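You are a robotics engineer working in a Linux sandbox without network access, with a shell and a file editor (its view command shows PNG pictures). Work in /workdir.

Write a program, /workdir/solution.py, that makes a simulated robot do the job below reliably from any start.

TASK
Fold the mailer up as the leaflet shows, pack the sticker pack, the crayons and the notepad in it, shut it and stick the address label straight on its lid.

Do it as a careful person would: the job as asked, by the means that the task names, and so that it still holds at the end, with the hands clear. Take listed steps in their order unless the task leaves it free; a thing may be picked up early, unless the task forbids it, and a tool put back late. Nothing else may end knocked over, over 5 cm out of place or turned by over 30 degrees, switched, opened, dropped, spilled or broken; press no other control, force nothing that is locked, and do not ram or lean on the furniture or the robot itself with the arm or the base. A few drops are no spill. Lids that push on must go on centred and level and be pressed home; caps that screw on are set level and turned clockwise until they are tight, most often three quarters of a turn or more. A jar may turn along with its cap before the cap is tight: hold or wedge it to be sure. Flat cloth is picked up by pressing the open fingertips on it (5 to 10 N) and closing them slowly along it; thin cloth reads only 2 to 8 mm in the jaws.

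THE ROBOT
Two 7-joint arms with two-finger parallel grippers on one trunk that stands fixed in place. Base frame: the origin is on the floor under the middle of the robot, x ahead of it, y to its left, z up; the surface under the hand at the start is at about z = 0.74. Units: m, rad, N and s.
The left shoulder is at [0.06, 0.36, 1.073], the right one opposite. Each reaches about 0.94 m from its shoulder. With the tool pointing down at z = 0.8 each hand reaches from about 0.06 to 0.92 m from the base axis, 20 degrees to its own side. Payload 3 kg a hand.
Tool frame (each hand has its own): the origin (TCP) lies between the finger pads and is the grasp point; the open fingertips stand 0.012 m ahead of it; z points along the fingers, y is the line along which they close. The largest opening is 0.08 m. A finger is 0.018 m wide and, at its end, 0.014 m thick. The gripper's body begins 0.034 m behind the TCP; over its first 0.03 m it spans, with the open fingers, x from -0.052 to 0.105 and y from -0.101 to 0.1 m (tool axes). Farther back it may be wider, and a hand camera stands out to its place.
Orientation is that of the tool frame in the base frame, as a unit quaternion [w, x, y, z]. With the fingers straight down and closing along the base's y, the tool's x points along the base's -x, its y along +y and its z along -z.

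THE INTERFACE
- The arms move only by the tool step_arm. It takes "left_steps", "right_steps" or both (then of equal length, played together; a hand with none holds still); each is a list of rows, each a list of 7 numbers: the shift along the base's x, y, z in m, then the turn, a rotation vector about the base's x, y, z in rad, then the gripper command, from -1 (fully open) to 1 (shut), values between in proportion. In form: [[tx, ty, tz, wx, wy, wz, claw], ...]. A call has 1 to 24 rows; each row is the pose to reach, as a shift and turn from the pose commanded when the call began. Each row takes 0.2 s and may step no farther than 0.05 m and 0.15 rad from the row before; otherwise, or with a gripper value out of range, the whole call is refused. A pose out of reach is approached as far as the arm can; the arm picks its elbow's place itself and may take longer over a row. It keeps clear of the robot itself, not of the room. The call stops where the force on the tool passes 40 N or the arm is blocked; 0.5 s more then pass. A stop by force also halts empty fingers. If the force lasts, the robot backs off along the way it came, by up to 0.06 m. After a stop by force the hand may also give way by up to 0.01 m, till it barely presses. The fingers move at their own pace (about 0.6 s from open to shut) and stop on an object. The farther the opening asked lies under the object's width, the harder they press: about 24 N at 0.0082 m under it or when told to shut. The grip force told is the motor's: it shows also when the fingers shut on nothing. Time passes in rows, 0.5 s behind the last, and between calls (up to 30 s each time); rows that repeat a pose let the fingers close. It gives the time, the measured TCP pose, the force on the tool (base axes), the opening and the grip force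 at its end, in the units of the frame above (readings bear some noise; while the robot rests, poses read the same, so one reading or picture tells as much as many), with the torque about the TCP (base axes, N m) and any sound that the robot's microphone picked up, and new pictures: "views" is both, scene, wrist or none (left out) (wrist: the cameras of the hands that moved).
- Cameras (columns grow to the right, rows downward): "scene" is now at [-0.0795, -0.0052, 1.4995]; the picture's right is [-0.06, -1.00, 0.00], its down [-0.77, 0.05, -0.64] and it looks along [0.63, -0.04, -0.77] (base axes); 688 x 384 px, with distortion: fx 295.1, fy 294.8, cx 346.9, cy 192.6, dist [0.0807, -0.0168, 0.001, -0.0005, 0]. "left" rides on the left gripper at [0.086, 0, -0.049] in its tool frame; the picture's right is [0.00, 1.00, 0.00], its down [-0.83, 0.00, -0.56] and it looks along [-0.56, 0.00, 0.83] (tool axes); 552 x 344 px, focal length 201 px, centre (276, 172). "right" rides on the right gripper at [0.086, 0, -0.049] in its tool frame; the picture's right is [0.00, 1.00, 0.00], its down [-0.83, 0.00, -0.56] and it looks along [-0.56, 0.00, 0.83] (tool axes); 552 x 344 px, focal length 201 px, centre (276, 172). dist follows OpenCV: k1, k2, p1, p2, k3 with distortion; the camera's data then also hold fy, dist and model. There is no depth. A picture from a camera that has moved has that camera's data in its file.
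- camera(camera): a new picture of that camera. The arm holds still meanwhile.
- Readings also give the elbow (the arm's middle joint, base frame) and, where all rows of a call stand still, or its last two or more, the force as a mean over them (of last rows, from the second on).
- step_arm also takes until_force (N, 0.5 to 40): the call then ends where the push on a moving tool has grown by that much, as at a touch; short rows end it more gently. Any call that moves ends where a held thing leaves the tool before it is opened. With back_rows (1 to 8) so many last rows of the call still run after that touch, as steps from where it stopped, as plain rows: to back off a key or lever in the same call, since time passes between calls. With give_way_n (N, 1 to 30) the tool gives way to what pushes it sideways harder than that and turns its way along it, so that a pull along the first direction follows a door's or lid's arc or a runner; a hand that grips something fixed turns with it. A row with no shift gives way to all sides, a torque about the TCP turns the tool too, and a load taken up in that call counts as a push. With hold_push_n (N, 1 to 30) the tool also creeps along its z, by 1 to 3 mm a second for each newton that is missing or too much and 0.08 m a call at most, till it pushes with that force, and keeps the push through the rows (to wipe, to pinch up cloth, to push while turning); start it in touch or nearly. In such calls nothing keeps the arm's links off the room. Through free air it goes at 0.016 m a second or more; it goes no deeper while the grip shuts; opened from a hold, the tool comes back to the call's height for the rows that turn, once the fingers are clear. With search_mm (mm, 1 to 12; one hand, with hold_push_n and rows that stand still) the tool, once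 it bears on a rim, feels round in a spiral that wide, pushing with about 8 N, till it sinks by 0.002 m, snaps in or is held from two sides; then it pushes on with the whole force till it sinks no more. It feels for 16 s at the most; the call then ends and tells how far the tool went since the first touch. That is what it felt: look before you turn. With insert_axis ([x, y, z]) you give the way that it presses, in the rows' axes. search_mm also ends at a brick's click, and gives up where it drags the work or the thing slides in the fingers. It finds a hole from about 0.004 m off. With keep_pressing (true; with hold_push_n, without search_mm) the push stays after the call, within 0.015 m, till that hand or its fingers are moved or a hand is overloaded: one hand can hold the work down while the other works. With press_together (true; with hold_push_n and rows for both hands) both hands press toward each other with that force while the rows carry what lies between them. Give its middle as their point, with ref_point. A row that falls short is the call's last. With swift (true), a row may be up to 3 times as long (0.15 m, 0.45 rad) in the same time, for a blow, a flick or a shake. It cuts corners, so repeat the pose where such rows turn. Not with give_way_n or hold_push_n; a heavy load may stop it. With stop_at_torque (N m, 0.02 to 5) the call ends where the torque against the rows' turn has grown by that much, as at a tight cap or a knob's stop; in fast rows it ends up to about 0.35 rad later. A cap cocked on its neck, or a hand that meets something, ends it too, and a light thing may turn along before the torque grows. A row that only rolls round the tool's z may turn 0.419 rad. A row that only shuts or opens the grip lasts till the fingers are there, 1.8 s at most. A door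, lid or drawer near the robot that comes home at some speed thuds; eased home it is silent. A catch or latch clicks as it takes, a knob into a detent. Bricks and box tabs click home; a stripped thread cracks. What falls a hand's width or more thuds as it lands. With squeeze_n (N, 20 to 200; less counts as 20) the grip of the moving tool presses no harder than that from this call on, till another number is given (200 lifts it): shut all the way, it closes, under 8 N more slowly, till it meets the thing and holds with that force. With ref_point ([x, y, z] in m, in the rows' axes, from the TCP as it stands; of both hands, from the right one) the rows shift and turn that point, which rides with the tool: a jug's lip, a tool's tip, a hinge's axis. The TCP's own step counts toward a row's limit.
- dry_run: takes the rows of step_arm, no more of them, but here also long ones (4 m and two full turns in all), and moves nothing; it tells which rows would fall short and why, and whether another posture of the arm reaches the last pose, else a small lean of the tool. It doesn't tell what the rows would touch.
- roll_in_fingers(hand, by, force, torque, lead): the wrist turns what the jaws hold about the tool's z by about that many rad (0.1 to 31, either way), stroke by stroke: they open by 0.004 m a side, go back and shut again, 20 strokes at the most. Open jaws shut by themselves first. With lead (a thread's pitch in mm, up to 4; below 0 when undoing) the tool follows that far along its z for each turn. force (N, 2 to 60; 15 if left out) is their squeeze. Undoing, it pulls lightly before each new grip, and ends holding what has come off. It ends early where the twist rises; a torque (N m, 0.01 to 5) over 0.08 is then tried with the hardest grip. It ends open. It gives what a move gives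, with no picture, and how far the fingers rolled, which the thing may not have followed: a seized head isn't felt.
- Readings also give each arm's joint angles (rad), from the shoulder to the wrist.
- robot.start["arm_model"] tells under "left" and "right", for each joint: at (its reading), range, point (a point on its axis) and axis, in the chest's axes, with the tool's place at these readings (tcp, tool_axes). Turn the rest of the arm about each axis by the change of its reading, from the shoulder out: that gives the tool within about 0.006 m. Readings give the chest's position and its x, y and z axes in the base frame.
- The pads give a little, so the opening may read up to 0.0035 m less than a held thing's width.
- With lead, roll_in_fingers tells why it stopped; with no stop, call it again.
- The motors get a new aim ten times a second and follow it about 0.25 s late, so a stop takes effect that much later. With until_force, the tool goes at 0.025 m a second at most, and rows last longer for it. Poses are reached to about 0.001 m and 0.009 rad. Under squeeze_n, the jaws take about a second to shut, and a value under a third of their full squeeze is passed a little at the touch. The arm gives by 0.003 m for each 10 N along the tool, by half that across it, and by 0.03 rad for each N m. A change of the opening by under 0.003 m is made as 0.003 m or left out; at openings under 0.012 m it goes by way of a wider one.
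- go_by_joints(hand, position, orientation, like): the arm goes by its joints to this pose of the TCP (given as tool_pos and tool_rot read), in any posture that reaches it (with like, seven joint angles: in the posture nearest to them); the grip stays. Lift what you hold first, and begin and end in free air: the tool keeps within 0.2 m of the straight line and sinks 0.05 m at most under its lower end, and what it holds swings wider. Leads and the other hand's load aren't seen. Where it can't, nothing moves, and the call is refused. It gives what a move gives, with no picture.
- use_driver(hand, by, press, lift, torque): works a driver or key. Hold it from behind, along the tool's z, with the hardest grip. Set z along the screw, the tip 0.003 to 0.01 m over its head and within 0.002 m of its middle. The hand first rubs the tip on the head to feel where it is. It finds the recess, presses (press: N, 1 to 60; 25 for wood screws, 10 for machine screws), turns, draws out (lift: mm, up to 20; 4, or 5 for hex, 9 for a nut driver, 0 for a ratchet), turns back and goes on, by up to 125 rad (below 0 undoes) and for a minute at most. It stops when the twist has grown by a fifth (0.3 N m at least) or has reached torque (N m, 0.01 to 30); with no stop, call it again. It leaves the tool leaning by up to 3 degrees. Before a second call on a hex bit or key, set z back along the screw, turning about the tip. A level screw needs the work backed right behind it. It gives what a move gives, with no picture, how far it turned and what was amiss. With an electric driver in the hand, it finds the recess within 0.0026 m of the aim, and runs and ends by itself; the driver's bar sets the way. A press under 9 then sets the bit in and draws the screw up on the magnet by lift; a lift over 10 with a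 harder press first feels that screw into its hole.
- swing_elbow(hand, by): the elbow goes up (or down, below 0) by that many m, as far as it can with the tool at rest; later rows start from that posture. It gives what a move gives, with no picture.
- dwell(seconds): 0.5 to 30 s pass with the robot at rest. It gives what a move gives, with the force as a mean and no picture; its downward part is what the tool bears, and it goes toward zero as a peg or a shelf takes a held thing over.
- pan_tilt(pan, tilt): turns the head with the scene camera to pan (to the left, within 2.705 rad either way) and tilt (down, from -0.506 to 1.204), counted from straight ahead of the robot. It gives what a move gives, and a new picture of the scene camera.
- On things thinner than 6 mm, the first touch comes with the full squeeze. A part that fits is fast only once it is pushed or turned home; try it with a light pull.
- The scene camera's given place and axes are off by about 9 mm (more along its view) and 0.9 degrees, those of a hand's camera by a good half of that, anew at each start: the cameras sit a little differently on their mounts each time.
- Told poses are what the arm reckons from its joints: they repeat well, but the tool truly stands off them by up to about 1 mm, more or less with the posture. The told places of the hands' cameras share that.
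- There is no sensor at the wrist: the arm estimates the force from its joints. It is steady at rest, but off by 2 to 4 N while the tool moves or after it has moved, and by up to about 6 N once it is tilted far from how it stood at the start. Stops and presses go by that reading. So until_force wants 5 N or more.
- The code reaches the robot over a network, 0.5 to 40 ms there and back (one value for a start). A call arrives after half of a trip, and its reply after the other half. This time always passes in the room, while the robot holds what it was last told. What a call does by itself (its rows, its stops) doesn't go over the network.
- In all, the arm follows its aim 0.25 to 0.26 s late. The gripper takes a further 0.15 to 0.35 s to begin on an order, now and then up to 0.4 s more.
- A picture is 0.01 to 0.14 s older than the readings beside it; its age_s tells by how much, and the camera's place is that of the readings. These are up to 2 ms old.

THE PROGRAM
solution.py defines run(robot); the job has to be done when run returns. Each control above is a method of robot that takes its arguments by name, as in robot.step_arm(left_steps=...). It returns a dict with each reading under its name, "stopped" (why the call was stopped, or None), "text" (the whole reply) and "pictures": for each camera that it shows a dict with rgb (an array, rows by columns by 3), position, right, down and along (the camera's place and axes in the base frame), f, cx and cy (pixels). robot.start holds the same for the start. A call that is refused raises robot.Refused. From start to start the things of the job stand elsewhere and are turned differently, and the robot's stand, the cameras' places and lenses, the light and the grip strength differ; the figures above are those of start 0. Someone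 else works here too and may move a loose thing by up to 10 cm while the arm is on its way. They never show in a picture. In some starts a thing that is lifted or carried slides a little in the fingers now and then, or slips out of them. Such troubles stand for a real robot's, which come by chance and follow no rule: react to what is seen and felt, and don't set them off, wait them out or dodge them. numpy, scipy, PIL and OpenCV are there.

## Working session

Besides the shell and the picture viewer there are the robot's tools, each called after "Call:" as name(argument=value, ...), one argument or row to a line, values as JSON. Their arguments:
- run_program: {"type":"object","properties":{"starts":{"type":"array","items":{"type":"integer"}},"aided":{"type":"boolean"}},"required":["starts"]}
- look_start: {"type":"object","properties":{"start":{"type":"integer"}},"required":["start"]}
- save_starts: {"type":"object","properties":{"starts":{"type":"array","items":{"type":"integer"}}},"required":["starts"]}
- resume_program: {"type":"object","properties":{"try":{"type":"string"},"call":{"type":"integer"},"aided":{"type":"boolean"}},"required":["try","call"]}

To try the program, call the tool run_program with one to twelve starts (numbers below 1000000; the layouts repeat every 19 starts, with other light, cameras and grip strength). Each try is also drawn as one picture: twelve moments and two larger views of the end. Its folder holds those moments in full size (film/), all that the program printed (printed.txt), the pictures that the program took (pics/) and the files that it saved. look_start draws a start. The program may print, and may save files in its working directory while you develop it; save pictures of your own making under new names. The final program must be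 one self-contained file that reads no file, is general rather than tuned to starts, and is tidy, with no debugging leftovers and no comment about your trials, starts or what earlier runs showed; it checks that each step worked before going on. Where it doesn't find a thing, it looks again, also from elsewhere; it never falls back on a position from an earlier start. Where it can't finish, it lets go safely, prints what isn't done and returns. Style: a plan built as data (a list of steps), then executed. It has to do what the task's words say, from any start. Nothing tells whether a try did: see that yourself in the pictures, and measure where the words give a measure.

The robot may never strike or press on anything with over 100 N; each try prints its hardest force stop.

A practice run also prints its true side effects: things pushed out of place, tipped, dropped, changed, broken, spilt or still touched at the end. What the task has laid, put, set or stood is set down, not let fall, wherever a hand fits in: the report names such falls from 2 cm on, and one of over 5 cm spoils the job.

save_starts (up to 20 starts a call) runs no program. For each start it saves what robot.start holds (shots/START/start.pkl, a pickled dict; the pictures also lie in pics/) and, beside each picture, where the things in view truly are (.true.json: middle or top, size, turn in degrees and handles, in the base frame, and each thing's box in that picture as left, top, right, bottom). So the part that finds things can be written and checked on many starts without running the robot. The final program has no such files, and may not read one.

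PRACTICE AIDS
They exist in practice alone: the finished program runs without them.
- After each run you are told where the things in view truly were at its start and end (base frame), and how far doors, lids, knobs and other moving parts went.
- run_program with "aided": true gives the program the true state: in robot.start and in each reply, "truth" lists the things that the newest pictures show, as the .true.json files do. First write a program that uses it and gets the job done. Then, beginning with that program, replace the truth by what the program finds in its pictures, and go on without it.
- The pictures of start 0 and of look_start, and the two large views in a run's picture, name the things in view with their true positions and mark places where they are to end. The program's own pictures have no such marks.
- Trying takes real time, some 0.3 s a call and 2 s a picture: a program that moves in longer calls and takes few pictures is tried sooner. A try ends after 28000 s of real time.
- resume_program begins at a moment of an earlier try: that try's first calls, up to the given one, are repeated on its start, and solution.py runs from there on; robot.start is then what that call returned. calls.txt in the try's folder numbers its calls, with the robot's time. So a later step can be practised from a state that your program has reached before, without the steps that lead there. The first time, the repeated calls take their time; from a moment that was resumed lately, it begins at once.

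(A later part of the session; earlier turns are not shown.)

```bash
cd /workdir && sed -n 270,500p src/e_job.py; cat src/f_plan.py
```

```text
            self.pick_item(name)
        def at(*point, gap=width - 10):
            return self.item_grip(self.mailer, point, gap)
        self.approach({"left": [at(-260, -50, 45), at(-165, -50, 45)]})
        arms.go("left", at(-160, -50, 82), at(x, -30, 82), at(x, -4, 78))
        arms.go("left", at(x, 0, 62), at(x, 2, floor + height - 7.5), pace=8)
        if abs(arms.opening("left") - width) > 5:
            raise Trouble(f"the {name} has slipped out of the fingers")
        arms.grip("left", width + 8)
        del self.loads["left"]
        arms.go("left", at(x, -5, 70, gap=width + 8), at(x, -45, 110, gap=width + 8))

    def require_packed(self, name):
        for view in self.look("left"):
            pixels = item_pixels(view, ITEMS[name])
            if len(pixels) < 100 or (np.abs(self.mailer.local(view.at_height(pixels.mean(0), TABLE + 0.025))[:2]) > (75, 45)).any():
                raise Trouble(f"the {name} is not seen in the box")
        self.arms.go("left", self.item_grip(self.mailer, (-260, -50, 120), WIDEST))
        self.locate()

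    # -- shutting

    def make_room_to_shut(self):
        if self.clearance(self.place(), SHUT_ROOM) < 12 or any(self.cramp(self.place(), hand) > 20 for hand in HANDS):
            self.take_hold("left", lean=0)
            self.carry(self.work_place(SHUT_ROOM, "right", BOX))
            self.let_go()
            self.locate()

    def on_panel(self, name, point, bends):
        """Where a point of the flat blank lies in the formed box with these further bends."""
        axes, shift = fold({"back wall": 90, **bends})[name]
        return axes @ np.array(point, float) + shift

    def flap_grip(self, hand, lid, flap=0.0, gap=0.0):
        """The pose of a hand that pinches the tuck flap, with the lid and the flap bent so far."""
        at = self.on_panel("tuck flap", (40, 258, CARD / 2), {"lid": lid, "tuck flap": flap})
        return self.mailer.of(hand).pose(at, attitude(OUTWARD, lid + flap, BEHIND), gap)

    def hold_lid(self, hand):
        """Pinches the tuck flap and leans on it: the box is too light to stay where it is by itself."""
        arms, astride = self.arms, self.flap_grip(hand, self.bends["lid"], gap=50)
        self.approach({hand: [raised(arms.aim[hand], 70), drawn_back(astride, 50)]})
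        arms.go(hand, astride, pace=20)
        if not 1.0 < arms.grip(hand, 0) < 8.0:
            raise Trouble("the tuck flap is not between the fingers")
        arms.go(hand, raised(arms.aim[hand], -2.5))

    def wing_pusher(self, hand, angle, slack=0.0):
        """The pose of an open hand whose inner finger is behind a lid wing, bent by `angle`."""
        axes = attitude(BEHIND, 30, np.interp(angle, [0, 100], [-10, -38]))
        at = self.on_panel("right lid wing", (125, 192, -slack), {"lid": self.bends["lid"], "right lid wing": angle})
        return self.mailer.of(hand).pose(at, axes, WIDEST, (leading_corner(axes, heading(-angle - 90))[0], WIDEST / 2 + 14, FINGERTIP))

    def fold_wing(self, hand):
        arms, helper, pusher = self.arms, OTHER[hand], partial(self.wing_pusher, hand)
        self.hold_lid(helper)
        behind = pusher(min(self.bends.get(hand + " lid wing", 0), 60), 14)
        arms.go(hand, self.aside(hand, behind, 60, 40), self.aside(hand, behind, 30), behind)
        self.expect({hand + " lid wing": 89})
        arms.go(hand, *map(pusher, span(0, 171, 12)), pace=10, rest=3)
        clear = pusher(76, 12)
        arms.go(hand, *[pusher(angle, 3) for angle in span(171, 85, 15)], clear, self.aside(hand, clear, 60, 30), pace=20)
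        arms.go(helper, raised(arms.aim[helper], 2.5))
        arms.grip(helper, 40)
        arms.go(helper, raised(arms.aim[helper], 45), raised(self.parked(helper), 70))

    def flap_cage(self, flap):
        """The pose of the open left hand with the tuck flap's edge in the corner between its palm and its front finger."""
        at = self.on_panel("tuck flap", (45, 283, CARD / 2), {"lid": -14, "tuck flap": flap})
        return self.mailer.of("left").pose(at, attitude(OUTWARD, flap / 4 - 17, BEHIND), 66, (0, 31, PALM))

    def crease_flap(self):
        """Starts the tuck flap's bend in a pinch and then pushes it end on: a push across it would only shut the lid."""
        arms, lid = self.arms, self.bends["lid"]
        self.expect({"lid": 0, "tuck flap": 58})
        arms.go("left", *[self.flap_grip("left", lid - share * (lid + 14), 38 * share) for share in span(0, 1, 0.2)], pace=8)
        arms.grip("left", 66)
        arms.go("left", raised(self.flap_cage(12), 8), pace=10)
        arms.go("left", *map(self.flap_cage, span(12, 110, 12)), pace=5, rest=2)
        arms.go("left", *map(self.flap_cage, span(110, 56, 15)), pace=15)

    def lid_clamp(self, lid, radius, tilt, gap=61.0):
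        """The pose of the left hand, tilted against the lid, whose rear fingertip lies on it `radius` mm from its hinge."""
        at = self.on_panel("lid", (45, 117.1 + radius, 0), {"lid": lid})
        return self.mailer.of("left").pose(at, attitude(OUTWARD, lid - tilt, BEHIND), gap, (0, -gap / 2, FINGERTIP))

    def clamp_lid(self, lid):
        """Closes the left hand in till the lid lies on its rear finger and the bent tuck flap on its front one."""
        arms, clamp = self.arms, partial(self.lid_clamp, lid)
        arms.go("left", clamp(86, 55, WIDEST), pace=10, rest=1)
        arms.go("left", clamp(80, 53, 76), clamp(72, 47, 76), clamp(62, 43, 76), pace=3, swing=0.05)
        if not arms.go("left", clamp(58, 43), pace=3, rest=2, may_stop=True):    # yielding card can pass for a lost load
            arms.go("left", clamp(58, 43), pace=3)

    def clamp_upright_lid(self):
        """Bends the tuck flap and clamps the lid, while the right hand holds the box down by its front wall."""
        arms = self.arms
        holder = self.mailer.pose((78, -59, 60), attitude(BEHIND, 12, BEHIND))
        beside = self.mailer.pose((190, -70, 130), attitude(BEHIND))
        self.approach({"right": [beside]})
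        arms.go("right", drawn_back(holder, 35))
        self.press("right", holder, 16)
        if self.bends.get("tuck flap", 0) < 35:
            self.hold_lid("left")
            self.crease_flap()
        else:
            arms.go("left", raised(arms.aim["left"], 90), drawn_back(self.lid_clamp(8, 86, 55, WIDEST), 70))
        self.clamp_lid(8)
        arms.go("right", drawn_back(holder, 35), beside, self.parked("right"))

    def shut_lid(self):
        """One finger lowers the lid while the other keeps the tuck flap bent till it is behind the front wall."""
        arms, clamp, lid = self.arms, self.lid_clamp, self.bends["lid"]
        if lid < 25:
            lid = 8
            self.clamp_upright_lid()
        elif lid < 70:
            lid = min(lid, 50)
            self.approach({"left": [drawn_back(clamp(lid, 86, 55, WIDEST), 70)]})
            self.clamp_lid(lid)
        else:
            self.approach({"left": [drawn_back(clamp(72, 56, 62, WIDEST), 70)]})
        self.expect(SHUT)
        if lid < 70:
            arms.go("left", *[clamp(angle, 58, 43) for angle in span(lid, 56, 8)], pace=8, swing=0.07)
            arms.go("left", clamp(65, 54, 53), clamp(72, 55, 62), pace=4, swing=0.05)
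        arms.go("left", clamp(72, 56, 62, WIDEST), pace=15, rest=2)
        arms.go("left", clamp(82, 56, 72, WIDEST), clamp(94, 56, 84, WIDEST), pace=3, rest=5)
        arms.go("left", drawn_back(arms.aim["left"], 70), pace=15)

    # -- the label

    @staticmethod
    def label_grip(frame, at, gap=0.0):
        """The pose of the right hand with its pads sloping down toward the label's far end and their foremost corner at `at`."""
        axes = turn(turn((1, 0, 0), -40) @ UP, 50) @ attitude(INWARD, 50, BEHIND)
        return frame.pose(at, axes, gap, (-9, 0, FINGERTIP))

    def peel_label(self):
        arms = self.arms
        arms.go("right", self.label.pose((0, -20, 130), attitude(BEHIND), 40), rest=2)
        self.seek_label(self.look("right"))
        grip = partial(self.label_grip, self.label)
        arms.go("right", self.label.pose((40, -70, 150), attitude(BEHIND), 40))
        arms.take_posture("right", LABEL_POSTURE, grip((0, -70, 90)))
        arms.go("right", grip((0, -70, 3), 40))
        arms.go("right", grip((0, -28, 3), 40), pace=8)
        arms.go("right", grip((0, -28, 3)), rest=4)
        self.loads["right"] = "label", arms.aim["right"]
        arms.go("right", *[grip((0, y, z)) for y, z in ((-24, 15), (-18, 35), (-5, 60), (-5, 100))], pace=4)
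        if not self.still_holds("right"):
            raise Trouble("the label is not between the fingers")

    def sight_label(self, plane, lookouts, start=-np.inf):
        """Finds the label in that plane over the lid with the left hand's camera."""
        for pose in lookouts:
            self.arms.go("left", pose, rest=2)
            found = find_label(self.look("left")[0], plane, 75, 45, start)
            if found:
                return found
        return None

    def straightened(self, pose, plane):
        """The right hand's pose, changed so that the label that it holds comes to lie as the frame `plane`."""
        lookouts = [self.mailer.of("left").pose((x, y, 200), attitude(INWARD, 34, OUTWARD), WIDEST) for x, y in ((85, 65), (100, 85))]
        x, y, angle = self.sight_label(plane, lookouts, -10) or (0, 0, 0)
        rotation = turn(plane.axes[:, 2], -angle)
        return Pose(plane.origin + rotation @ (pose.place - plane.world((x, y, 0))), rotation @ pose.axes, pose.gap)

    def stick_label(self):
        """Lays the label on the lid from its far end on and holds it down while the fingers leave it."""
        arms = self.arms
        if "right" not in self.loads:
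            self.peel_label()
        def corner(slope):
            return np.array([LABEL_ASIDE, 44, LID_TOP]) - 71 * turn((1, 0, 0), -slope)[:, 1]
        def laying(slope, gap=0.0):
            way = corner(slope) - shown + gap / 2 * turn((1, 0, 0), -40) @ UP
            return opened(shifted(held, self.mailer.axes @ way), gap)
        shown = corner(LABEL_DROOP) + 20 * UP
        held = self.label_grip(self.mailer, shown)
        self.approach({"right": [self.aside("right", held, 90, 50)]}, pace=25)
        arms.go("right", held, pace=20)
        plane = Frame(self.mailer.world(shown + 28 * turn((1, 0, 0), -LABEL_DROOP)[:, 1]), self.mailer.yaw)
        held = self.straightened(held, plane.sloped(LABEL_DROOP))
        if not self.still_holds("right"):
            raise Trouble("the label has slipped out of the fingers")
        holder = self.mailer.of("left").pose((17 - LABEL_ASIDE, 26, LID_TOP), attitude(OUTWARD, 27, OUTWARD), point=(9, 0, FINGERTIP))
        arms.go("left", self.aside("left", arms.aim["left"], 70), self.aside("left", holder, 90, 90))
        arms.go("right", held, *map(laying, span(LABEL_DROOP, 12, 7)), pace=3)
        arms.go("left", raised(holder, 30))
        self.press("left", holder, 12)
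        arms.go("right", laying(12, 7), laying(12, 14), rest=3)
        del self.loads["right"]
        away = shifted(arms.aim["right"], self.mailer.axes @ (10, -40, 0))
        arms.go("right", away, pace=4)
        arms.move({"right": [self.aside("right", away, 120, 120)], "left": [raised(holder, 40)]})
        self.retire({"right": self.parked("right")})

    def smooth_label(self):
        """Dabs the whole label down, from its middle to its ends; a stroke would drag the light box along."""
        for gap in (0, 28, 56):
            for x in (0, -20, 20):
                dab = self.mailer.of("left").pose((x - LABEL_ASIDE, 0, LID_TOP - gap / 40), attitude(OUTWARD), gap)
                self.arms.go("left", raised(dab, 14), rest=1)
                self.press("left", dab, 12)
                self.arms.go("left", raised(dab, 14))
        self.arms.go("left", raised(dab, 90))

    def require_label(self):
        lid = Frame(self.mailer.world((LABEL_ASIDE, 0, LID_TOP)), self.mailer.yaw)
        found = self.sight_label(lid, [lid.of("left").pose((x, 0, 130), attitude(OUTWARD), WIDEST) for x in (10, 50, 90)])
        self.require({"tuck flap": 80, "lid": 84})
        if not found:
            raise Trouble("the label is not seen on the lid")
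        if abs(wrap(lid.yaw + found[2] - self.mailer.yaw)) > 6:
            raise Trouble("the label is not straight")


    # -- troubles

    def back_off(self):
        """Takes the hands clear of everything, with whatever they still carry, and looks at the mailer afresh."""
        arms = self.arms
        for hand in list(self.loads):
            self.still_holds(hand)
        for hand in self.free_hands():
            if arms.tip(hand)[2] < TABLE + 0.23:
                if hand not in self.loads and arms.aim[hand].gap < 30:
                    arms.grip(hand, 30, may_stop=True)
                arms.go(hand, drawn_back(arms.aim[hand], 90), pace=20, may_stop=True)
        if self.holder:
            self.let_go()
        self.park()
        if self.room:
            self.locate(*self.unsure)

    def put_down(self):
        """Sets what the hands carry back where they took it."""
        for hand, (_, pose) in self.loads.items():
            self.arms.go(hand, raised(pose, 80), raised(pose, 1), pace=20, may_stop=True)
            self.arms.grip(hand, pose.gap + 24)
            self.arms.go(hand, drawn_back(self.arms.aim[hand], 80))


# ---------------------------------------------------------------- the plan

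Step = namedtuple("Step", "what action check")
TRIES = 3


def call(method, *arguments):
    return lambda job: method(job, *arguments)


PLAN = [
    Step("find the things on the table", Job.survey, None),
    Step("lift the lid off the table", Job.start_back_wall, call(Job.require, {"back wall": 14})),
    Step("fold up the front wall", Job.raise_front_wall, call(Job.require, {"front wall": 66})),
    Step("fold up the back wall", Job.raise_back_wall, call(Job.require, {"back wall": 74})),
    *[Step(f"fold in the {hand} ears", call(Job.fold_ears, hand), call(Job.require, {hand + " back ear": 66, hand + " front ear": 66}))
      for hand in ("right", "left")],
    *[Step(f"roll the {hand} side over the ears", call(Job.fold_side, hand), call(Job.require, {hand + " outer wall": 78}))
      for hand in ("left", "right")],
    Step("stand the box clear of the tray", Job.make_room_to_pack, Job.locate),
    *[Step(f"pack the {name}", call(Job.pack, name, x, floor), call(Job.require_packed, name))
      for name, x, floor in (("sticker pack", 40, CARD), ("crayons", -40, CARD), ("notepad", 40, CARD + 17))],
    Step("stand the box clear for shutting", Job.make_room_to_shut, None),
    *[Step(f"fold in the {hand} wing", call(Job.fold_wing, hand), call(Job.require, {hand + " lid wing": 70})) for hand in HANDS],
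    Step("shut the lid", Job.shut_lid, call(Job.require, {"tuck flap": 80, "lid": 84})),
    Step("stick the label on the lid", Job.stick_label, None),
    Step("press the label down", Job.smooth_label, Job.require_label),
]


def execute(job, plan):
    """Runs the steps in order, each with its check, and gives those that are left undone."""
    for number, step in enumerate(plan):
        for job.attempt in range(TRIES):
            try:
                if job.attempt:
                    job.back_off()
                step.action(job)
                if step.check:
                    step.check(job)
                break
            except (Trouble, job.robot.Refused) as trouble:
                print(f"{step.what}: {trouble}")
        else:
            return plan[number:]
    return []


def run(robot):
    job = Job(robot)
    undone = execute(job, PLAN)
    for ending in (job.back_off, job.put_down) if undone else ():
        try:
            ending()
        except (Trouble, robot.Refused) as trouble:
            print(f"letting go: {trouble}")
    print("Not done: " + "; ".join(step.what for step in undone) if undone else "The mailer is packed, shut and labelled.")
```

```bash
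cd /workdir && cat src/b_model.py src/c_eyes.py; cat harness.py build.sh lr.sh; ls runs | tail -15
```

```text
# ---------------------------------------------------------------- the blank

CARD = 3.0
SPRUNG, LATCHED = (56, 48, 62), (90, 84, 96)     # a rolled side's three bends without and with its tabs in
SHUT = {"lid": 90.0, "tuck flap": 90.0}
Rim = namedtuple("Rim", "numbers points outward")


class Panel:
    """A convex piece of the blank. It hangs on its parent by a crease through `pivot` and points `outward`."""

    def __init__(self, parent, pivot, outward, outline):
        self.parent, self.pivot, self.outward = parent, np.array(pivot, float), outward
        self.outline = cv2.convexHull(np.float32(outline))[:, 0].astype(float)
        self.sides = np.roll(self.outline, -1, axis=0) - self.outline
        normals = self.sides[:, ::-1] * (1, -1) / np.linalg.norm(self.sides, axis=1, keepdims=True)
        self.bounds = normals, (normals * self.outline).sum(1)


def _flap(parent, pivot, outward, half_outline):
    """A flap that is symmetric about its middle; the outline is given as (along the crease, outward)."""
    across, out = heading(outward - 90)[:2], heading(outward)[:2]
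    return Panel(parent, pivot, outward, [pivot + s * a * across + b * out for a, b in half_outline for s in (1, -1)])


def _blank():
    """The panels in the blank's frame: X to the right, Y toward the lid, origin in the middle of the base."""
    panels = {
        "base": _flap(None, (0, 59.0), -90, [(98.3, 0), (98.3, 118)]),
        "front wall": _flap("base", (0, -59.0), -90, [(94.8, 0), (94.8, 58)]),
        "back wall": _flap("base", (0, 59.0), 90, [(94.8, 0), (94.8, 58.1)]),
        "lid": _flap("back wall", (0, 117.1), 90, [(88, 0), (88, 114.6)]),
        "tuck flap": _flap("lid", (0, 231.7), 90, [(83, 0), (83, 33), (77.5, 43.5), (70, 49), (61, 51.3)]),
    }
    ear = np.array([(94.8, 61.7), (146, 61.7), (150, 66), (150, 99), (125.5, 112.7), (94.8, 115)])
    wing = np.array([(87, 117.5), (94, 119), (105.5, 126), (117.5, 137.5), (128.5, 153), (136, 167.5), (136, 207.5), (87, 225)])
    for hand, s in SIDE.items():
        out = 90 - 90 * s
        panels.update({
            hand + " front ear": Panel("front wall", (94.8 * s, -88), out, ear * (s, -1)),
            hand + " back ear": Panel("back wall", (94.8 * s, 88), out, ear * (s, 1)),
            hand + " lid wing": Panel("lid", (87.0 * s, 170), out, wing * (s, 1)),
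            hand + " outer wall": _flap("base", (98.3 * s, 0), out, [(60, 0), (60, 58.1)]),
            hand + " wall top": _flap(hand + " outer wall", (156.4 * s, 0), out, [(56, 0), (56, 6.7)]),
            hand + " inner wall": _flap(hand + " wall top", (163.1 * s, 0), out, [(56, 0), (53.2, 55.6)]),
        })
    return panels


def _rim():
    """Points every few mm along the sides of all panels."""
    rows = [(number, corner + side * (k + 0.5) / count, normal)
            for number, panel in enumerate(PANELS.values())
            for corner, side, normal in zip(panel.outline, panel.sides, panel.bounds[0])
            for count in [int(np.linalg.norm(side) / 7)] for k in range(count)]
    return Rim(*map(np.array, zip(*rows)))


PANELS = _blank()
RIM = _rim()
SPOTS = RIM.numbers[::4], np.column_stack([RIM.points - 5 * RIM.outward, np.full(len(RIM.points), CARD / 2)])[::4]


def lineage(name):
    """A panel and all those that it hangs on."""
    return [name] + lineage(PANELS[name].parent) if name else []


def side_bends(hand, state):
    return {f"{hand} {name}": angle for name, angle in zip(("outer wall", "wall top", "inner wall"), state)}


def possible_bends(name):
    """The ways in which a crease may stand; the three creases of a side go together, and so do lid and tuck flap."""
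    if name == "tuck flap":
        return [{"lid": float(lid), name: flap} for lid in span(0, 72, 6) for flap in (0.0, 55.0)] + [dict(SHUT)]
    if "outer wall" in name:
        return [side_bends(name.split()[0], state) for state in ((0, 0, 0), (20, 0, 0), (40, 0, 0), SPRUNG, LATCHED)]
    return [{name: float(angle)} for angle in span(0, {"base": 36, "lid": 90}.get(name, 102), 6)]


def fold(angles):
    """For each panel the rotation and shift that take its flat coordinates to the folded ones.

    The base's own angle is how far the mailer has rocked back over its rear crease.
    """
    placed = {}
    for name, panel in PANELS.items():
        pivot = np.array([*panel.pivot, CARD / 2])
        own = turn(heading(panel.outward - 90), angles.get(name, 0.0))
        axes, shift = placed.get(panel.parent, (np.eye(3), np.zeros(3)))
        placed[name] = (axes @ own, shift + axes @ (pivot - own @ pivot))
    return placed


# ---------------------------------------------------------------- seeing

WOOD = np.array([200.0, 177.0, 128.0])      # the table top in white light
LABEL = np.array([60.0, 85.0])
Item = namedtuple("Item", "size colour")
ITEMS = {
    "sticker pack": Item((50, 100, 17), lambda r, g, b: (b < 0.56 * g) & (r > 0.95 * g) & (r < 1.3 * g)),
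    "crayons": Item((46, 98, 18), lambda r, g, b: (r < 0.86 * g - 4) & (b > r) & (b < 1.1 * g)),
    "notepad": Item((50, 76, 16), lambda r, g, b: (b > 1.14 * g + 4) & (b > 1.05 * r) & (r > g + 2)),
}
LOW, OVER_TRAY, OVER_FEEDER = range(3)
MOUNT_SPREAD = np.array([5.0, 5.0, 10.0, 0.5, 0.5, 0.5])     # mm and degrees that a camera may sit off


def white_balance(picture):
    """The gains that give the table its true colour in a picture that mostly shows the table."""
    colours = cv2.blur(np.float32(picture["rgb"]), (5, 5))[::3, ::3].reshape(-1, 3)
    yellowness = colours[:, 1] - colours[:, 2]
    return WOOD / np.median(colours[yellowness >= np.percentile(yellowness, 88)], axis=0)


class View:
    """A white-balanced picture and its camera. `mount` corrects the camera's told place and axes."""

    def __init__(self, camera, picture, mount, gains):
        self.camera = camera
        self.told_place = np.array(picture["position"], float)
        self.told_axes = Rotation.from_matrix(np.transpose([picture[k] for k in ("right", "down", "along")])).as_matrix()
        self.focal = np.array([picture["f"], picture.get("fy", picture["f"])])
        self.centre = np.array([picture["cx"], picture["cy"]])
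        self.lens = np.array(picture.get("dist", np.zeros(5)), float)
        self.remount(mount)
        self.rgb = np.float32(picture["rgb"] * gains)
        self.size = np.array(self.rgb.shape[1::-1])
        self.red, self.green, self.blue = cv2.split(cv2.GaussianBlur(self.rgb, (0, 0), 0.8))
        self.light = (self.red + self.green + self.blue) / 3 + 10
        self.magenta = 0.68 * self.red + 0.32 * self.blue - self.green      # zero on wood and on all greys
        self.pink = np.float32((self.magenta > 0.075 * self.light) & (self.red > self.blue * 0.92)
                               & (0.35 * self.red + 0.65 * self.blue - self.green > 0.035 * self.light))
        self.wood = np.float32((self.blue < 0.86 * self.green) & (self.blue > 0.45 * self.green)
                               & (self.red > self.green) & (self.light > 55)) * (1 - self.pink)

    def remount(self, mount):
        self.place = self.told_place + self.told_axes @ mount[:3] / 1000
        self.axes = self.told_axes @ cv2.Rodrigues(np.radians(mount[3:]))[0]

    def _distort(self, flat):
        k1, k2, p1, p2, k3 = self.lens
        x, y = flat[..., 0], flat[..., 1]
        r = np.minimum(x * x + y * y, 2.5)
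        bulge = 1 + r * (k1 + r * (k2 + r * k3))
        return np.stack([x * bulge + 2 * p1 * x * y + p2 * (r + 2 * x * x), y * bulge + 2 * p2 * x * y + p1 * (r + 2 * y * y)], -1)

    def project(self, points):
        seen = (points - self.place) @ self.axes
        return self.centre + self.focal * self._distort(seen[..., :2] / np.maximum(seen[..., 2:], 1e-4))

    def rays(self, pixels):
        flat = goal = (pixels - self.centre) / self.focal
        for _ in range(6 if self.lens.any() else 0):
            flat = flat + goal - self._distort(flat)
        return np.concatenate([flat, np.ones_like(flat[..., :1])], -1) @ self.axes.T

    def at_height(self, pixels, z):
        rays = self.rays(np.asarray(pixels, float))
        return self.place + rays * (z - self.place[2]) / np.minimum(rays[..., 2:], -1e-3)

    def shows(self, pixels, margin=0):
        return ((pixels >= margin) & (pixels <= self.size - 1 - margin)).all(-1)

    @staticmethod
    def sample(image, pixels):
        return map_coordinates(image, [pixels[..., 1], pixels[..., 0]], order=1, prefilter=False)


def panels_met(view, frame, placed, pixels):
    """For each pixel, the number of the nearest panel that its ray meets, or -1."""
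    eye, rays = frame.local(view.place), view.rays(pixels) @ frame.axes
    nearest, met = np.full(len(rays), np.inf), np.full(len(rays), -1)
    for number, (name, (axes, shift)) in enumerate(placed.items()):
        start, along = (eye - shift) @ axes, rays @ axes
        way = (CARD * (start[2] > CARD / 2) - start[2]) / (along[:, 2] + 1e-12)
        normals, limits = PANELS[name].bounds
        inside = ((start[:2] + way[:, None] * along[:, :2]) @ normals.T <= limits).all(1) & (way > 0) & (way < nearest)
        nearest[inside], met[inside] = way[inside], number
    return met


def place_points(frame, placed, numbers, points):
    """Where points of the flat blank lie in the room, each on the panel with its number."""
    axes, shifts = (np.array(part) for part in zip(*placed.values()))
    return frame.world(np.einsum("nij,nj->ni", axes[numbers], points) + shifts[numbers])


class Outline:
    """The points of the mailer's rim that stand against the background in a view, and where the view has them."""

    def __init__(self, view, frame, bends, reach):
        self.view, placed = view, fold(bends)
        eye = frame.local(view.place)
        faces = np.array([CARD * ((eye - shift) @ axes[:, 2] > CARD / 2) for axes, shift in placed.values()])
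        numbers, points = RIM.numbers, np.column_stack([RIM.points, faces[RIM.numbers]])
        pixels, ahead, beyond = (view.project(place_points(frame, placed, numbers, points + np.pad(step, ((0, 0), (0, 1)))))
                                 for step in (0 * RIM.outward, RIM.outward[:, ::-1] * (1, -1), RIM.outward))
        normals = (ahead - pixels)[:, ::-1] * (1, -1)
        normals /= np.linalg.norm(normals, axis=1, keepdims=True) + 1e-9
        normals *= np.sign(((beyond - pixels) * normals).sum(1, keepdims=True))
        keep = view.shows(pixels, reach + 3)
        keep &= view.sample(view.pink + view.wood, pixels - 3 * normals) > 0.5        # else something hides it
        for offset, on_card in ((-2.0, True), (1.5, False), (4.0, False)):
            keep &= (panels_met(view, frame, placed, pixels + offset * normals) >= 0) == on_card
        self.numbers, self.points, self.normals = numbers[keep], points[keep], normals[keep]
        self.offsets = self._edge_offsets(pixels[keep], reach)
        self.found = np.isfinite(self.offsets)
        self.goals = pixels[keep] + np.nan_to_num(self.offsets)[:, None] * self.normals

    def _edge_offsets(self, pixels, reach):
        """How far along its normal each point finds the end of the pink; nan where it finds none."""
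        view, steps = self.view, np.arange(-reach, reach + 0.1, 0.5)
        def along(image, offset):
            return view.sample(image, pixels[:, None] + (steps + offset)[None, :, None] * self.normals[:, None])
        drop = along(view.magenta, -1) - along(view.magenta, 1)
        edge = (along(view.pink, -2) > 0.5) & (along(view.pink, 2.5) < 0.5) & (drop > 3)
        best = np.clip(np.argmax(drop * edge / (1 + (steps / reach) ** 2), axis=1), 1, len(steps) - 2)
        before, peak, after = (drop[np.arange(len(pixels)), best + k] for k in (-1, 0, 1))
        offsets = steps[best] + 0.25 * np.clip((after - before) / np.maximum(2 * peak - before - after, 1e-3), -2, 2)
        return np.where(edge.any(1), offsets, np.nan)

    def misses(self, frame, placed):
        pixels = self.view.project(place_points(frame, placed, self.numbers, self.points))
        return ((pixels - self.goals) * self.normals).sum(1)[self.found]


def fit_mailer(views, frame, bends, free=(), mounts=None, reaches=(10, 6, 3, 2)):
    """Fits the mailer's place, the `free` bends and, if given, the cameras' `mounts` to its outline in the views.

    Gives the frame, the bends and the share of the outline that then lies where it should.
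    """
    cameras = sorted(mounts or ())
    def state(values):
        for k, camera in enumerate(cameras):
            mounts[camera] = values[3 + len(free):][6 * k:6 * k + 6] * MOUNT_SPREAD
        for view in views if cameras else ():
            view.remount(mounts[view.camera])
        return frame.moved(*values[:3]), {**bends, **{n: float(bends.get(n, 0) + v) for n, v in zip(free, values[3:])}}
    def misses(values):
        moved, bent = state(values)
        placed = fold(bent)
        return np.concatenate([*(outline.misses(moved, placed) for outline in outlines), values * stiffness])
    stiffness = np.array([0.01] * 3 + [0.1] * len(free) + [1.0] * 6 * len(cameras))
    values = np.zeros(len(stiffness))
    for reach in reaches:
        outlines = [Outline(view, *state(values), reach) for view in views]
        miss = misses(values)
        slopes = np.transpose([(misses(values + 0.01 * unit) - miss) / 0.01 for unit in np.eye(len(values))])
        step = np.zeros(len(values))
        for _ in range(6):
            weights = 1 / (1 + ((miss + slopes @ step) / (0.25 * reach)) ** 2)
            weights[-len(values):] = 1
            step = -np.linalg.solve(slopes.T * weights @ slopes, slopes.T * weights @ miss)
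        values = values + step
    hits = np.sum(np.abs(misses(values)[:-len(values)]) < 1.2)
    return (*state(values), hits / max(60, sum(len(outline.found) for outline in outlines)))


def search_mailer(views, near, bends, shift, angle):
    """The frame, up to `shift` mm and `angle` degrees from `near`, at which most of the mailer falls on pink."""
    points = place_points(Frame((0, 0, 0), 0), fold(bends), *SPOTS)
    for shifts, angles in ((span(-shift, shift, 20), span(-angle, angle, 10)), (span(-18, 18, 6), span(-9, 9, 3))):
        offsets = np.array([(dx, dy, 0) for dx in shifts for dy in shifts])
        scores = np.zeros((len(angles), len(offsets)))
        for k, degrees in enumerate(angles):
            spots = near.moved(0, 0, degrees).world(1000 * points) + offsets[:, None] / 1000
            for view in views:
                pixels = view.project(spots)
                scores[k] += np.where(view.shows(pixels), view.sample(view.pink, pixels), 0.6).sum(1)
        k, j = np.unravel_index(scores.argmax(), scores.shape)
        near = near.moved(*offsets[j, :2], angles[k])
    return near


def gauge_bend(views, frame, bends, name):
    """Of the ways in which a crease may stand, that in which the panels best match the shades of the views."""
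    ways = possible_bends(name)
    placings = [fold({**bends, **way}) for way in ways]
    carried = np.flatnonzero([bool(ways[0].keys() & lineage(panel)) for panel in PANELS])
< truncated lines 284-326 >
...reed = [x for x in found if abs(x - np.median(found)) < 0.006]
    return np.mean(agreed) if len(agreed) > len(views) / 2 else None


def item_pixels(view, item):
    """The largest patch of an item's colour."""
    mask = np.uint8(item.colour(view.red, view.green, view.blue) & (view.light > 22))
    count, patches = cv2.connectedComponents(cv2.dilate(mask, np.ones((3, 3))))
    sizes = np.bincount(patches[mask > 0], minlength=count)
    return np.argwhere((patches == sizes.argmax()) & (mask > 0))[:, ::-1]


def find_item(view, item, floor, tolerance):
    """The frame of the top of a boxed item that lies at the height `floor`, with Y along it; None if it isn't seen."""
    pixels = item_pixels(view, item)
    if len(pixels) < 40:
        return None
    directions = np.array([heading(a)[:2] for a in range(0, 360, 15)]).T
    extents = (pixels @ directions).max(0)
    corners = np.array([(x, y, z) for x in (-0.5, 0.5) for y in (-0.5, 0.5) for z in (-1, 0)]) * item.size
    middle = Frame(view.at_height(pixels.mean(0), floor + item.size[2] / 1000), 0)
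    def misses(values):
        miss = (view.project(middle.moved(*values).world(corners)) @ directions).max(0) - extents
        return miss - np.clip(np.median(miss), -1, 2)       # blur thins or thickens a patch all round
    best = min((least_squares(misses, (0, 0, yaw), loss="soft_l1", max_nfev=20) for yaw in (-60, 0, 60)), key=lambda fit: fit.cost)
    millimetres = np.abs(best.fun).mean() * 1000 * np.linalg.norm(middle.origin - view.place) / view.focal[0]
    return middle.moved(*best.x) if millimetres < tolerance else None


def find_label(view, plane, reach, shade, start=-np.inf):
    """Where the label lies within `reach` mm of the origin of the frame `plane`: X, Y and its turn from Y. Else None.

    It is taken to be brighter than `shade`. What lies before Y = `start` is hidden.
    """
    steps = np.arange(-reach, reach + 1.0)
    pixels = view.project(plane.world(np.stack(np.broadcast_arrays(steps, steps[:, None], 0.0), -1)))
    whiteness = view.sample(np.minimum(view.green, 4 * view.blue - 3 * view.green) * (1 - view.pink), pixels)
    white = cv2.morphologyEx(np.uint8((whiteness > shade) & (steps[:, None] > start)), cv2.MORPH_CLOSE, np.ones((5, 5)))
    cv2.drawContours(white, cv2.findContours(white, cv2.RETR_EXTERNAL, cv2.CHAIN_APPROX_SIMPLE)[0], -1, 1, cv2.FILLED)
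    solid = cv2.morphologyEx(white, cv2.MORPH_OPEN, cv2.getStructuringElement(cv2.MORPH_ELLIPSE, (25, 25)))
    for contour in cv2.findContours(solid, cv2.RETR_EXTERNAL, cv2.CHAIN_APPROX_NONE)[0]:
        outline = contour[:, 0] - reach
        middle, size, angle = cv2.minAreaRect(outline)
        width, length = size if abs(wrap(angle, 180)) < 45 else size[::-1]
        seen, angle = outline[outline[:, 1] > start + 4], wrap(angle, 90)
        fits = abs(length - LABEL[1]) < 8 or (len(seen) < len(outline) and 35 < length < LABEL[1])
        if fits and abs(width - LABEL[0]) < 8 and cv2.contourArea(contour) > 0.8 * width * length:
            def misses(values):
                beyond = np.abs((seen - values[:2]) @ turn(UP, values[2])[:2, :2]) - values[3:] / 2
                return np.append(beyond.max(1), 0.1 * (values[3:] - LABEL))
            guess = (*(middle + (length - LABEL[1]) / 2 * heading(angle + 90)[:2]), angle, *LABEL)
            return tuple(least_squares(misses, guess, loss="cauchy", f_scale=0.7).x[:3])
    return None


class Room:
    """How far each place on the table is from the things that stand on it."""
    CELL = 0.004
    CORNER = np.array([0.15, -0.8])

    def __init__(self, views, edge, tray, label):
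        cells = self.CORNER + self.CELL * np.stack(np.mgrid[:230, :400], -1)
        points = np.concatenate([cells, np.full_like(cells[..., :1], TABLE)], -1)
        bare = np.any([view.sample(view.wood + view.pink, view.project(points)) > 0.5 for view in views], axis=0)
        bare = cv2.morphologyEx(np.uint8(bare | (cells[..., 0] < edge + 0.015)), cv2.MORPH_CLOSE, np.ones((3, 3)))
        bare = cv2.morphologyEx(bare, cv2.MORPH_OPEN, np.ones((7, 7))) > 0
        from_tray, from_label = (np.linalg.norm(cells - place[:2], axis=-1) for place in (tray, label))
        frees = np.logical_or.accumulate([bare & (from_tray > 0.075) & (from_label > 0.055), from_tray < 0.175, from_label < 0.14])
        self.gaps = [1000 * self.CELL * (distance_transform_edt(free) - distance_transform_edt(~free)) for free in frees]

    def gap(self, points, level):
        """Millimetres from each point (x, y) to the nearest thing that reaches up to that level."""
        cells = np.moveaxis((points - self.CORNER) / self.CELL, -1, 0)
        return map_coordinates(self.gaps[level], cells, order=0, mode="nearest")


# ================================================================ PRACTICE HARNESS
import pickle, zlib, base64, time, traceback
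_f=lambda v:','.join(f'{x:.0f}' for x in v)
_ab=lambda n:''.join(w[0] for w in n.split()).upper()+('n' if 'inner' in n else '')
class Counting:
    def __init__(s,robot,job,n): s._r=robot; s.n=n; s._job=job; s.start=robot.start; s.Refused=robot.Refused
    def __getattr__(s,k):
        f=getattr(s._r,k)
        def g(**a):
            try: r=f(**a)
            except s._r.Refused as e: s._job.log('REFUSED',k,str(e)[:300]); raise
            s.n+=1; s._job.logcall(k,a,r); return r
        return g
class Logged(Job):
    soft=True; watch={}; stepno=0; busy=False
    KEEP=('gains','unsure','mounts','bends','edge','items','label','mailer','holder','lean','loads')
    def __init__(s,robot,state=None):
        s.logf=open('log.txt','w'); s.fullf=open('full.txt','w'); s.T={}; s.fresh={}; s.t=0
        st=pickle.loads(zlib.decompress(base64.b64decode(state))) if state else None
        c=Counting(robot,s,st['n'] if st else 0)
        if st: c.start={**st['start'],**{k:v for k,v in robot.start.items()}}
        Job.__init__(s,c)
        if st:
            un=lambda v:Frame(*v[1:]) if isinstance(v,tuple) and len(v) and isinstance(v[0],str) and v[0]=='F' else Pose(*v[1:]) if isinstance(v,tuple) and len(v) and isinstance(v[0],str) and v[0]=='P' else {k:un(x) for k,x in v.items()} if isinstance(v,dict) else tuple(map(un,v)) if isinstance(v,tuple) else v
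            for k,v in st['job'].items(): setattr(s,k,un(v))
            s.arms.aim=un(st['aim']); s.room=Room.__new__(Room); s.room.gaps=[g.astype(float) for g in st['gaps']]
    def dump(s,name):
        pk=lambda v:('F',v.origin.tolist(),v.yaw,v.side) if isinstance(v,Frame) else ('P',*v) if isinstance(v,Pose) else {k:pk(x) for k,x in v.items()} if isinstance(v,dict) else tuple(map(pk,v)) if isinstance(v,tuple) else v
        if s.room: open(name,'wb').write(zlib.compress(pickle.dumps(dict(n=s.robot.n,job={k:pk(getattr(s,k)) for k in s.KEEP if hasattr(s,k)},aim=pk(s.arms.aim),gaps=[np.clip(g,-120,120).astype(np.int8) for g in s.room.gaps],start={k:v for k,v in s.robot.start.items() if k not in('pictures','truth')}))))
    def log(s,*a): print(*a,file=s.logf,flush=True); print(*a,file=s.fullf,flush=True)
    def state(s,r):
        m=s.mailer; o=[]
        for h in HANDS:
            ax=Rotation.from_quat(np.roll(r[h+'_tool_rot'],-1)).as_matrix()
            o.append(f"{h[0]} {_f(m.local(np.array(r[h+'_tool_pos'])+ax[:,2]*.012))} F {_f(np.array(r[h+'_wrist_force'])@m.axes)} o{1000*r[h+'_opening']:.1f}"+(f" g{r[h+'_grip_force']:.0f}" if r[h+'_grip_force']>2 else ''))
        return ' | '.join(o)
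    def logcall(s,k,a,r):
        T=r.get('truth') or []
        if isinstance(T,dict): T=T.get('things',T)
        if k=='camera':
            for t in T: s.T[t['name']]=s.fresh[t['name']]=t
        if k in('camera','dry_run') or 'left_tool_pos' not in r: return
        s.t=r['time']; t=r.get('text','')
        extra=[l for l in t.split('\n') if l.strip() and not l.startswith(('time','left_','right_','chest','head pan','stopped','stops so far')) and 'joints allow' not in l and 'icture' not in l]
        if k in('swing_elbow','go_by_joints','pan_tilt'): extra=[]
        fr=sys._getframe(2); names=[]
        while fr and len(names)<2:
            if 'Job' in fr.f_code.co_qualname or 'Bench' in fr.f_code.co_qualname: names.append(f'{fr.f_code.co_name}:{fr.f_lineno}')
            fr=fr.f_back
        line=f"{s.robot.n} t={s.t:.0f} {'' if k=='step_arm' else k+' '}{names[0] if names else ''} {s.state(r)} {(r.get('stopped') or '')[:90]} {' '.join(extra)[:160]}"
        big=max(np.linalg.norm(r[h+'_wrist_force']) for h in HANDS)>30
        if extra or r.get('stopped') or big: s.log(line)
        else: print(line,file=s.fullf,flush=True)
        print('      q',*[np.round(r[h+'_joint angles'],1) for h in HANDS],file=s.fullf)
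        if k=='step_arm' and not s.busy and (cams:=next((s.watch[w] for w in (s.stepno,*[n.split(':')[0] for n in names]) if w in s.watch),None)):
            s.busy=True; s.fresh={}
            for c in cams: s.robot.camera(camera=c)
            print('      #',s.robot.n,s.truth(),file=s.fullf,flush=True); s.busy=False
    def truth(s):
        o=[]; F=s.mailer
        if 'mailer' in s.fresh:
            m=s.fresh['mailer']; F=Frame([*m['centre'][:2],.74],m['yaw']); o.append(f"M[{_f(s.mailer.local(m['centre']))} y{wrap(m['yaw']-s.mailer.yaw):.1f} t{m['tilt']}]")
        if 'mailer back wall' not in s.fresh:
            for n in ('mailer lid','mailer left back ear','mailer right back ear'):
                if n in s.fresh and 'pivot' in s.fresh[n]:
                    p=F.local(s.fresh[n]['pivot']); o.append(f"bw~{np.degrees(np.arctan2(p[2]-1.5,p[1]-59)):.0f}"); break
        for n,t in sorted(s.fresh.items()):
            if 'now' in t and abs(t['now'])>2 and not (s.stepno>8 and abs(t['now']-90)<4 and 'lid' not in n and 'tuck' not in n): o.append(f"{_ab(n[7:])}={t['now']:.0f}")
            elif n in (*ITEMS,'address label') and 'centre' in t and (np.abs(F.local(t['centre'])[:2])<(130,100)).all(): o.append(f"{n[:4]}[{_f(F.local(t['centre']))} y{wrap(t.get('yaw',0)-F.yaw,180):.0f} t{t.get('tilt')}]")
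        return ' '.join(o)
    def look(s,*c): s.fresh={}; return Job.look(s,*c)
    def _match(s,*a):
        r=Job._match(s,*a); s.shares.append(round(float(r[2]),2)); return r
    def locate(s,*g):
        s.shares=[]
        try: Job.locate(s,*g)
        except Trouble as e:
            s.log('  LOCATE FAILED',e,s.shares,s.truth())
            if not(s.soft and 'mailer' in s.fresh and 'clearly' in str(e)): raise
            m=s.fresh['mailer']; s.mailer=Frame([*m['centre'][:2],.74],m['yaw']); s.bends.update({n[7:]:t['now'] for n,t in s.fresh.items() if 'now' in t})
        s.log(f"  #{s.robot.n} t={s.t:.0f} at {s.mailer.origin[0]:.3f},{s.mailer.origin[1]:.3f},{wrap(s.mailer.yaw+90):.0f} {s.shares}",' '.join(f'{_ab(n)}:{s.bends[n]:.0f}' for n in dict.fromkeys([*g,'back wall','lid','base']) if s.bends.get(n)),'||',s.truth())
    def require(s,names):
        try: Job.require(s,names)
        except Trouble as e:
            tr=[s.fresh.get('mailer '+n,{}).get('now') for n in names]
            if not(s.soft and 'only' in str(e) and all(v is not None and v>=least for v,least in zip(tr,names.values()))): raise
            s.log('  FALSE ALARM',e); s.bends.update(zip(names,tr))
    def require_packed(s,name):
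        try: Job.require_packed(s,name)
        except Trouble as e:
            t=s.fresh.get(name)
            if not(s.soft and 'in the box' in str(e) and t and (np.abs(s.mailer.local(t['centre'])[:2])<(75,45)).all()): raise
            s.log('  FALSE ALARM',e); s.arms.go("left", s.item_grip(s.mailer, (-260, -50, 120), WIDEST)); s.locate()
    def seek_item(s,name,views=()):
        Job.seek_item(s,name,views); t=s.T.get(name)
        if t and s.stepno: s.log(f"  {name} err {_f(s.items[name].local(t['centre']))} y{wrap(t['yaw']-90-s.items[name].yaw,180):.0f}")
    def sight_label(s,plane,*a):
        r=Job.sight_label(s,plane,*a); t=s.T.get('address label')
        s.log('  sight',None if r is None else np.round(r,1),f"true {np.round(plane.local(t['centre']),1)} y{wrap(t['yaw']-s.mailer.yaw,180):.1f} t{t.get('tilt')}" if t else ''); return r
    def seek_label(s,views=()):
        Job.seek_label(s,views); t=s.T.get('address label')
        if t: s.log(f"  label err {np.round(s.label.local(t['centre']),1)} y{wrap(t['yaw']-s.label.yaw,180):.1f}")
import sys
def practise(robot,first=0,last=99,state=None,watch={},soft=True,tries=2,plan=None):
    global TRIES
    TRIES=tries; job=Logged(robot,state); job.watch=watch; job.soft=soft
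    def marked(k,step):
        def action(j):
            j.stepno=k; j.log(f'== {k} {step.what} (call {j.robot.n}, t={j.t:.0f}{", AGAIN" if j.attempt else ""})')
            if not j.attempt: j.dump(f'state{k:02d}.pkl')
            guard(step.action,j)
        def guard(f,j):
            try: f(j)
            except Trouble as e: j.log('  TROUBLE',e); raise
        def check(j):
            if step.check:
                j.dump(f'state{k:02d}c.pkl'); guard(step.check,j)
        return step._replace(action=action,check=check)
    try: undone=execute(job,[marked(k,p) for k,p in enumerate(plan or PLAN)][first:last+1])
    except Exception: job.log(traceback.format_exc()); raise
    job.log('END',f'call {job.robot.n} t={job.t:.0f}',[u.what for u in undone][:1]); job.dump('stateEND.pkl')
    return job
#!/bin/bash
# build.sh                      -> final program
# build.sh 'python args' [state.pkl] -> practice build: practise(robot, args)
cd /workdir; cat src/[a-f]_*.py > solution.py
if [ -n "$1" ]; then
  python3 - "$1" "$2" <<'PY'
import sys,re,base64
src=open('solution.py').read()
h=open('harness.py').read()
# let the plan's steps dispatch to the logging subclass
src=src.replace("return lambda job: method(job, *arguments)","return lambda job: getattr(job, method.__name__)(*arguments)").replace(", Job.locate)",", call(Job.locate))")
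st=repr(base64.b64encode(open(sys.argv[2],'rb').read()).decode()) if sys.argv[2] else 'None'
extra=open('probe.py').read() if 'plan=' in sys.argv[1] else ''
open('solution.py','w').write(src+h+extra+f"\nSTATE={st}\ndef run(robot):\n    practise(robot,state=STATE,{sys.argv[1]})\n")
if sys.argv[2]:
    import pickle,zlib; print('resume at call',pickle.loads(zlib.decompress(open(sys.argv[2],'rb').read()))['n'])
PY
fi
python3 -m py_compile solution.py && wc -l solution.py
#!/bin/bash
# lr.sh run_start first last [width] : calls of the full log, with joint angles if Q=1
awk -v a=$2 -v b=$3 -v q=${Q:-0} '/^[0-9]+ t=/{n=$1} n>=a&&n<=b{ if($1=="q"){ if(q) print } else print }' /workdir/runs/$1/full.txt | sed -E 's/ \(the readin.*//; s/the force on the tool passed its limit/force/; s/; the commanded.*//; s/ out of reach, approached as far as the arm can//; s/ (cray|note|stic)\[[^]]*\]//g' | cut -c1-${4:-190}
065_start0
066_start0
067_start0
068_start21
068_start22
068_start23
068_start24
068_start26
068_start27
068_start29
068_start32
068_start33
068_start34
068_start35
068_start37
```

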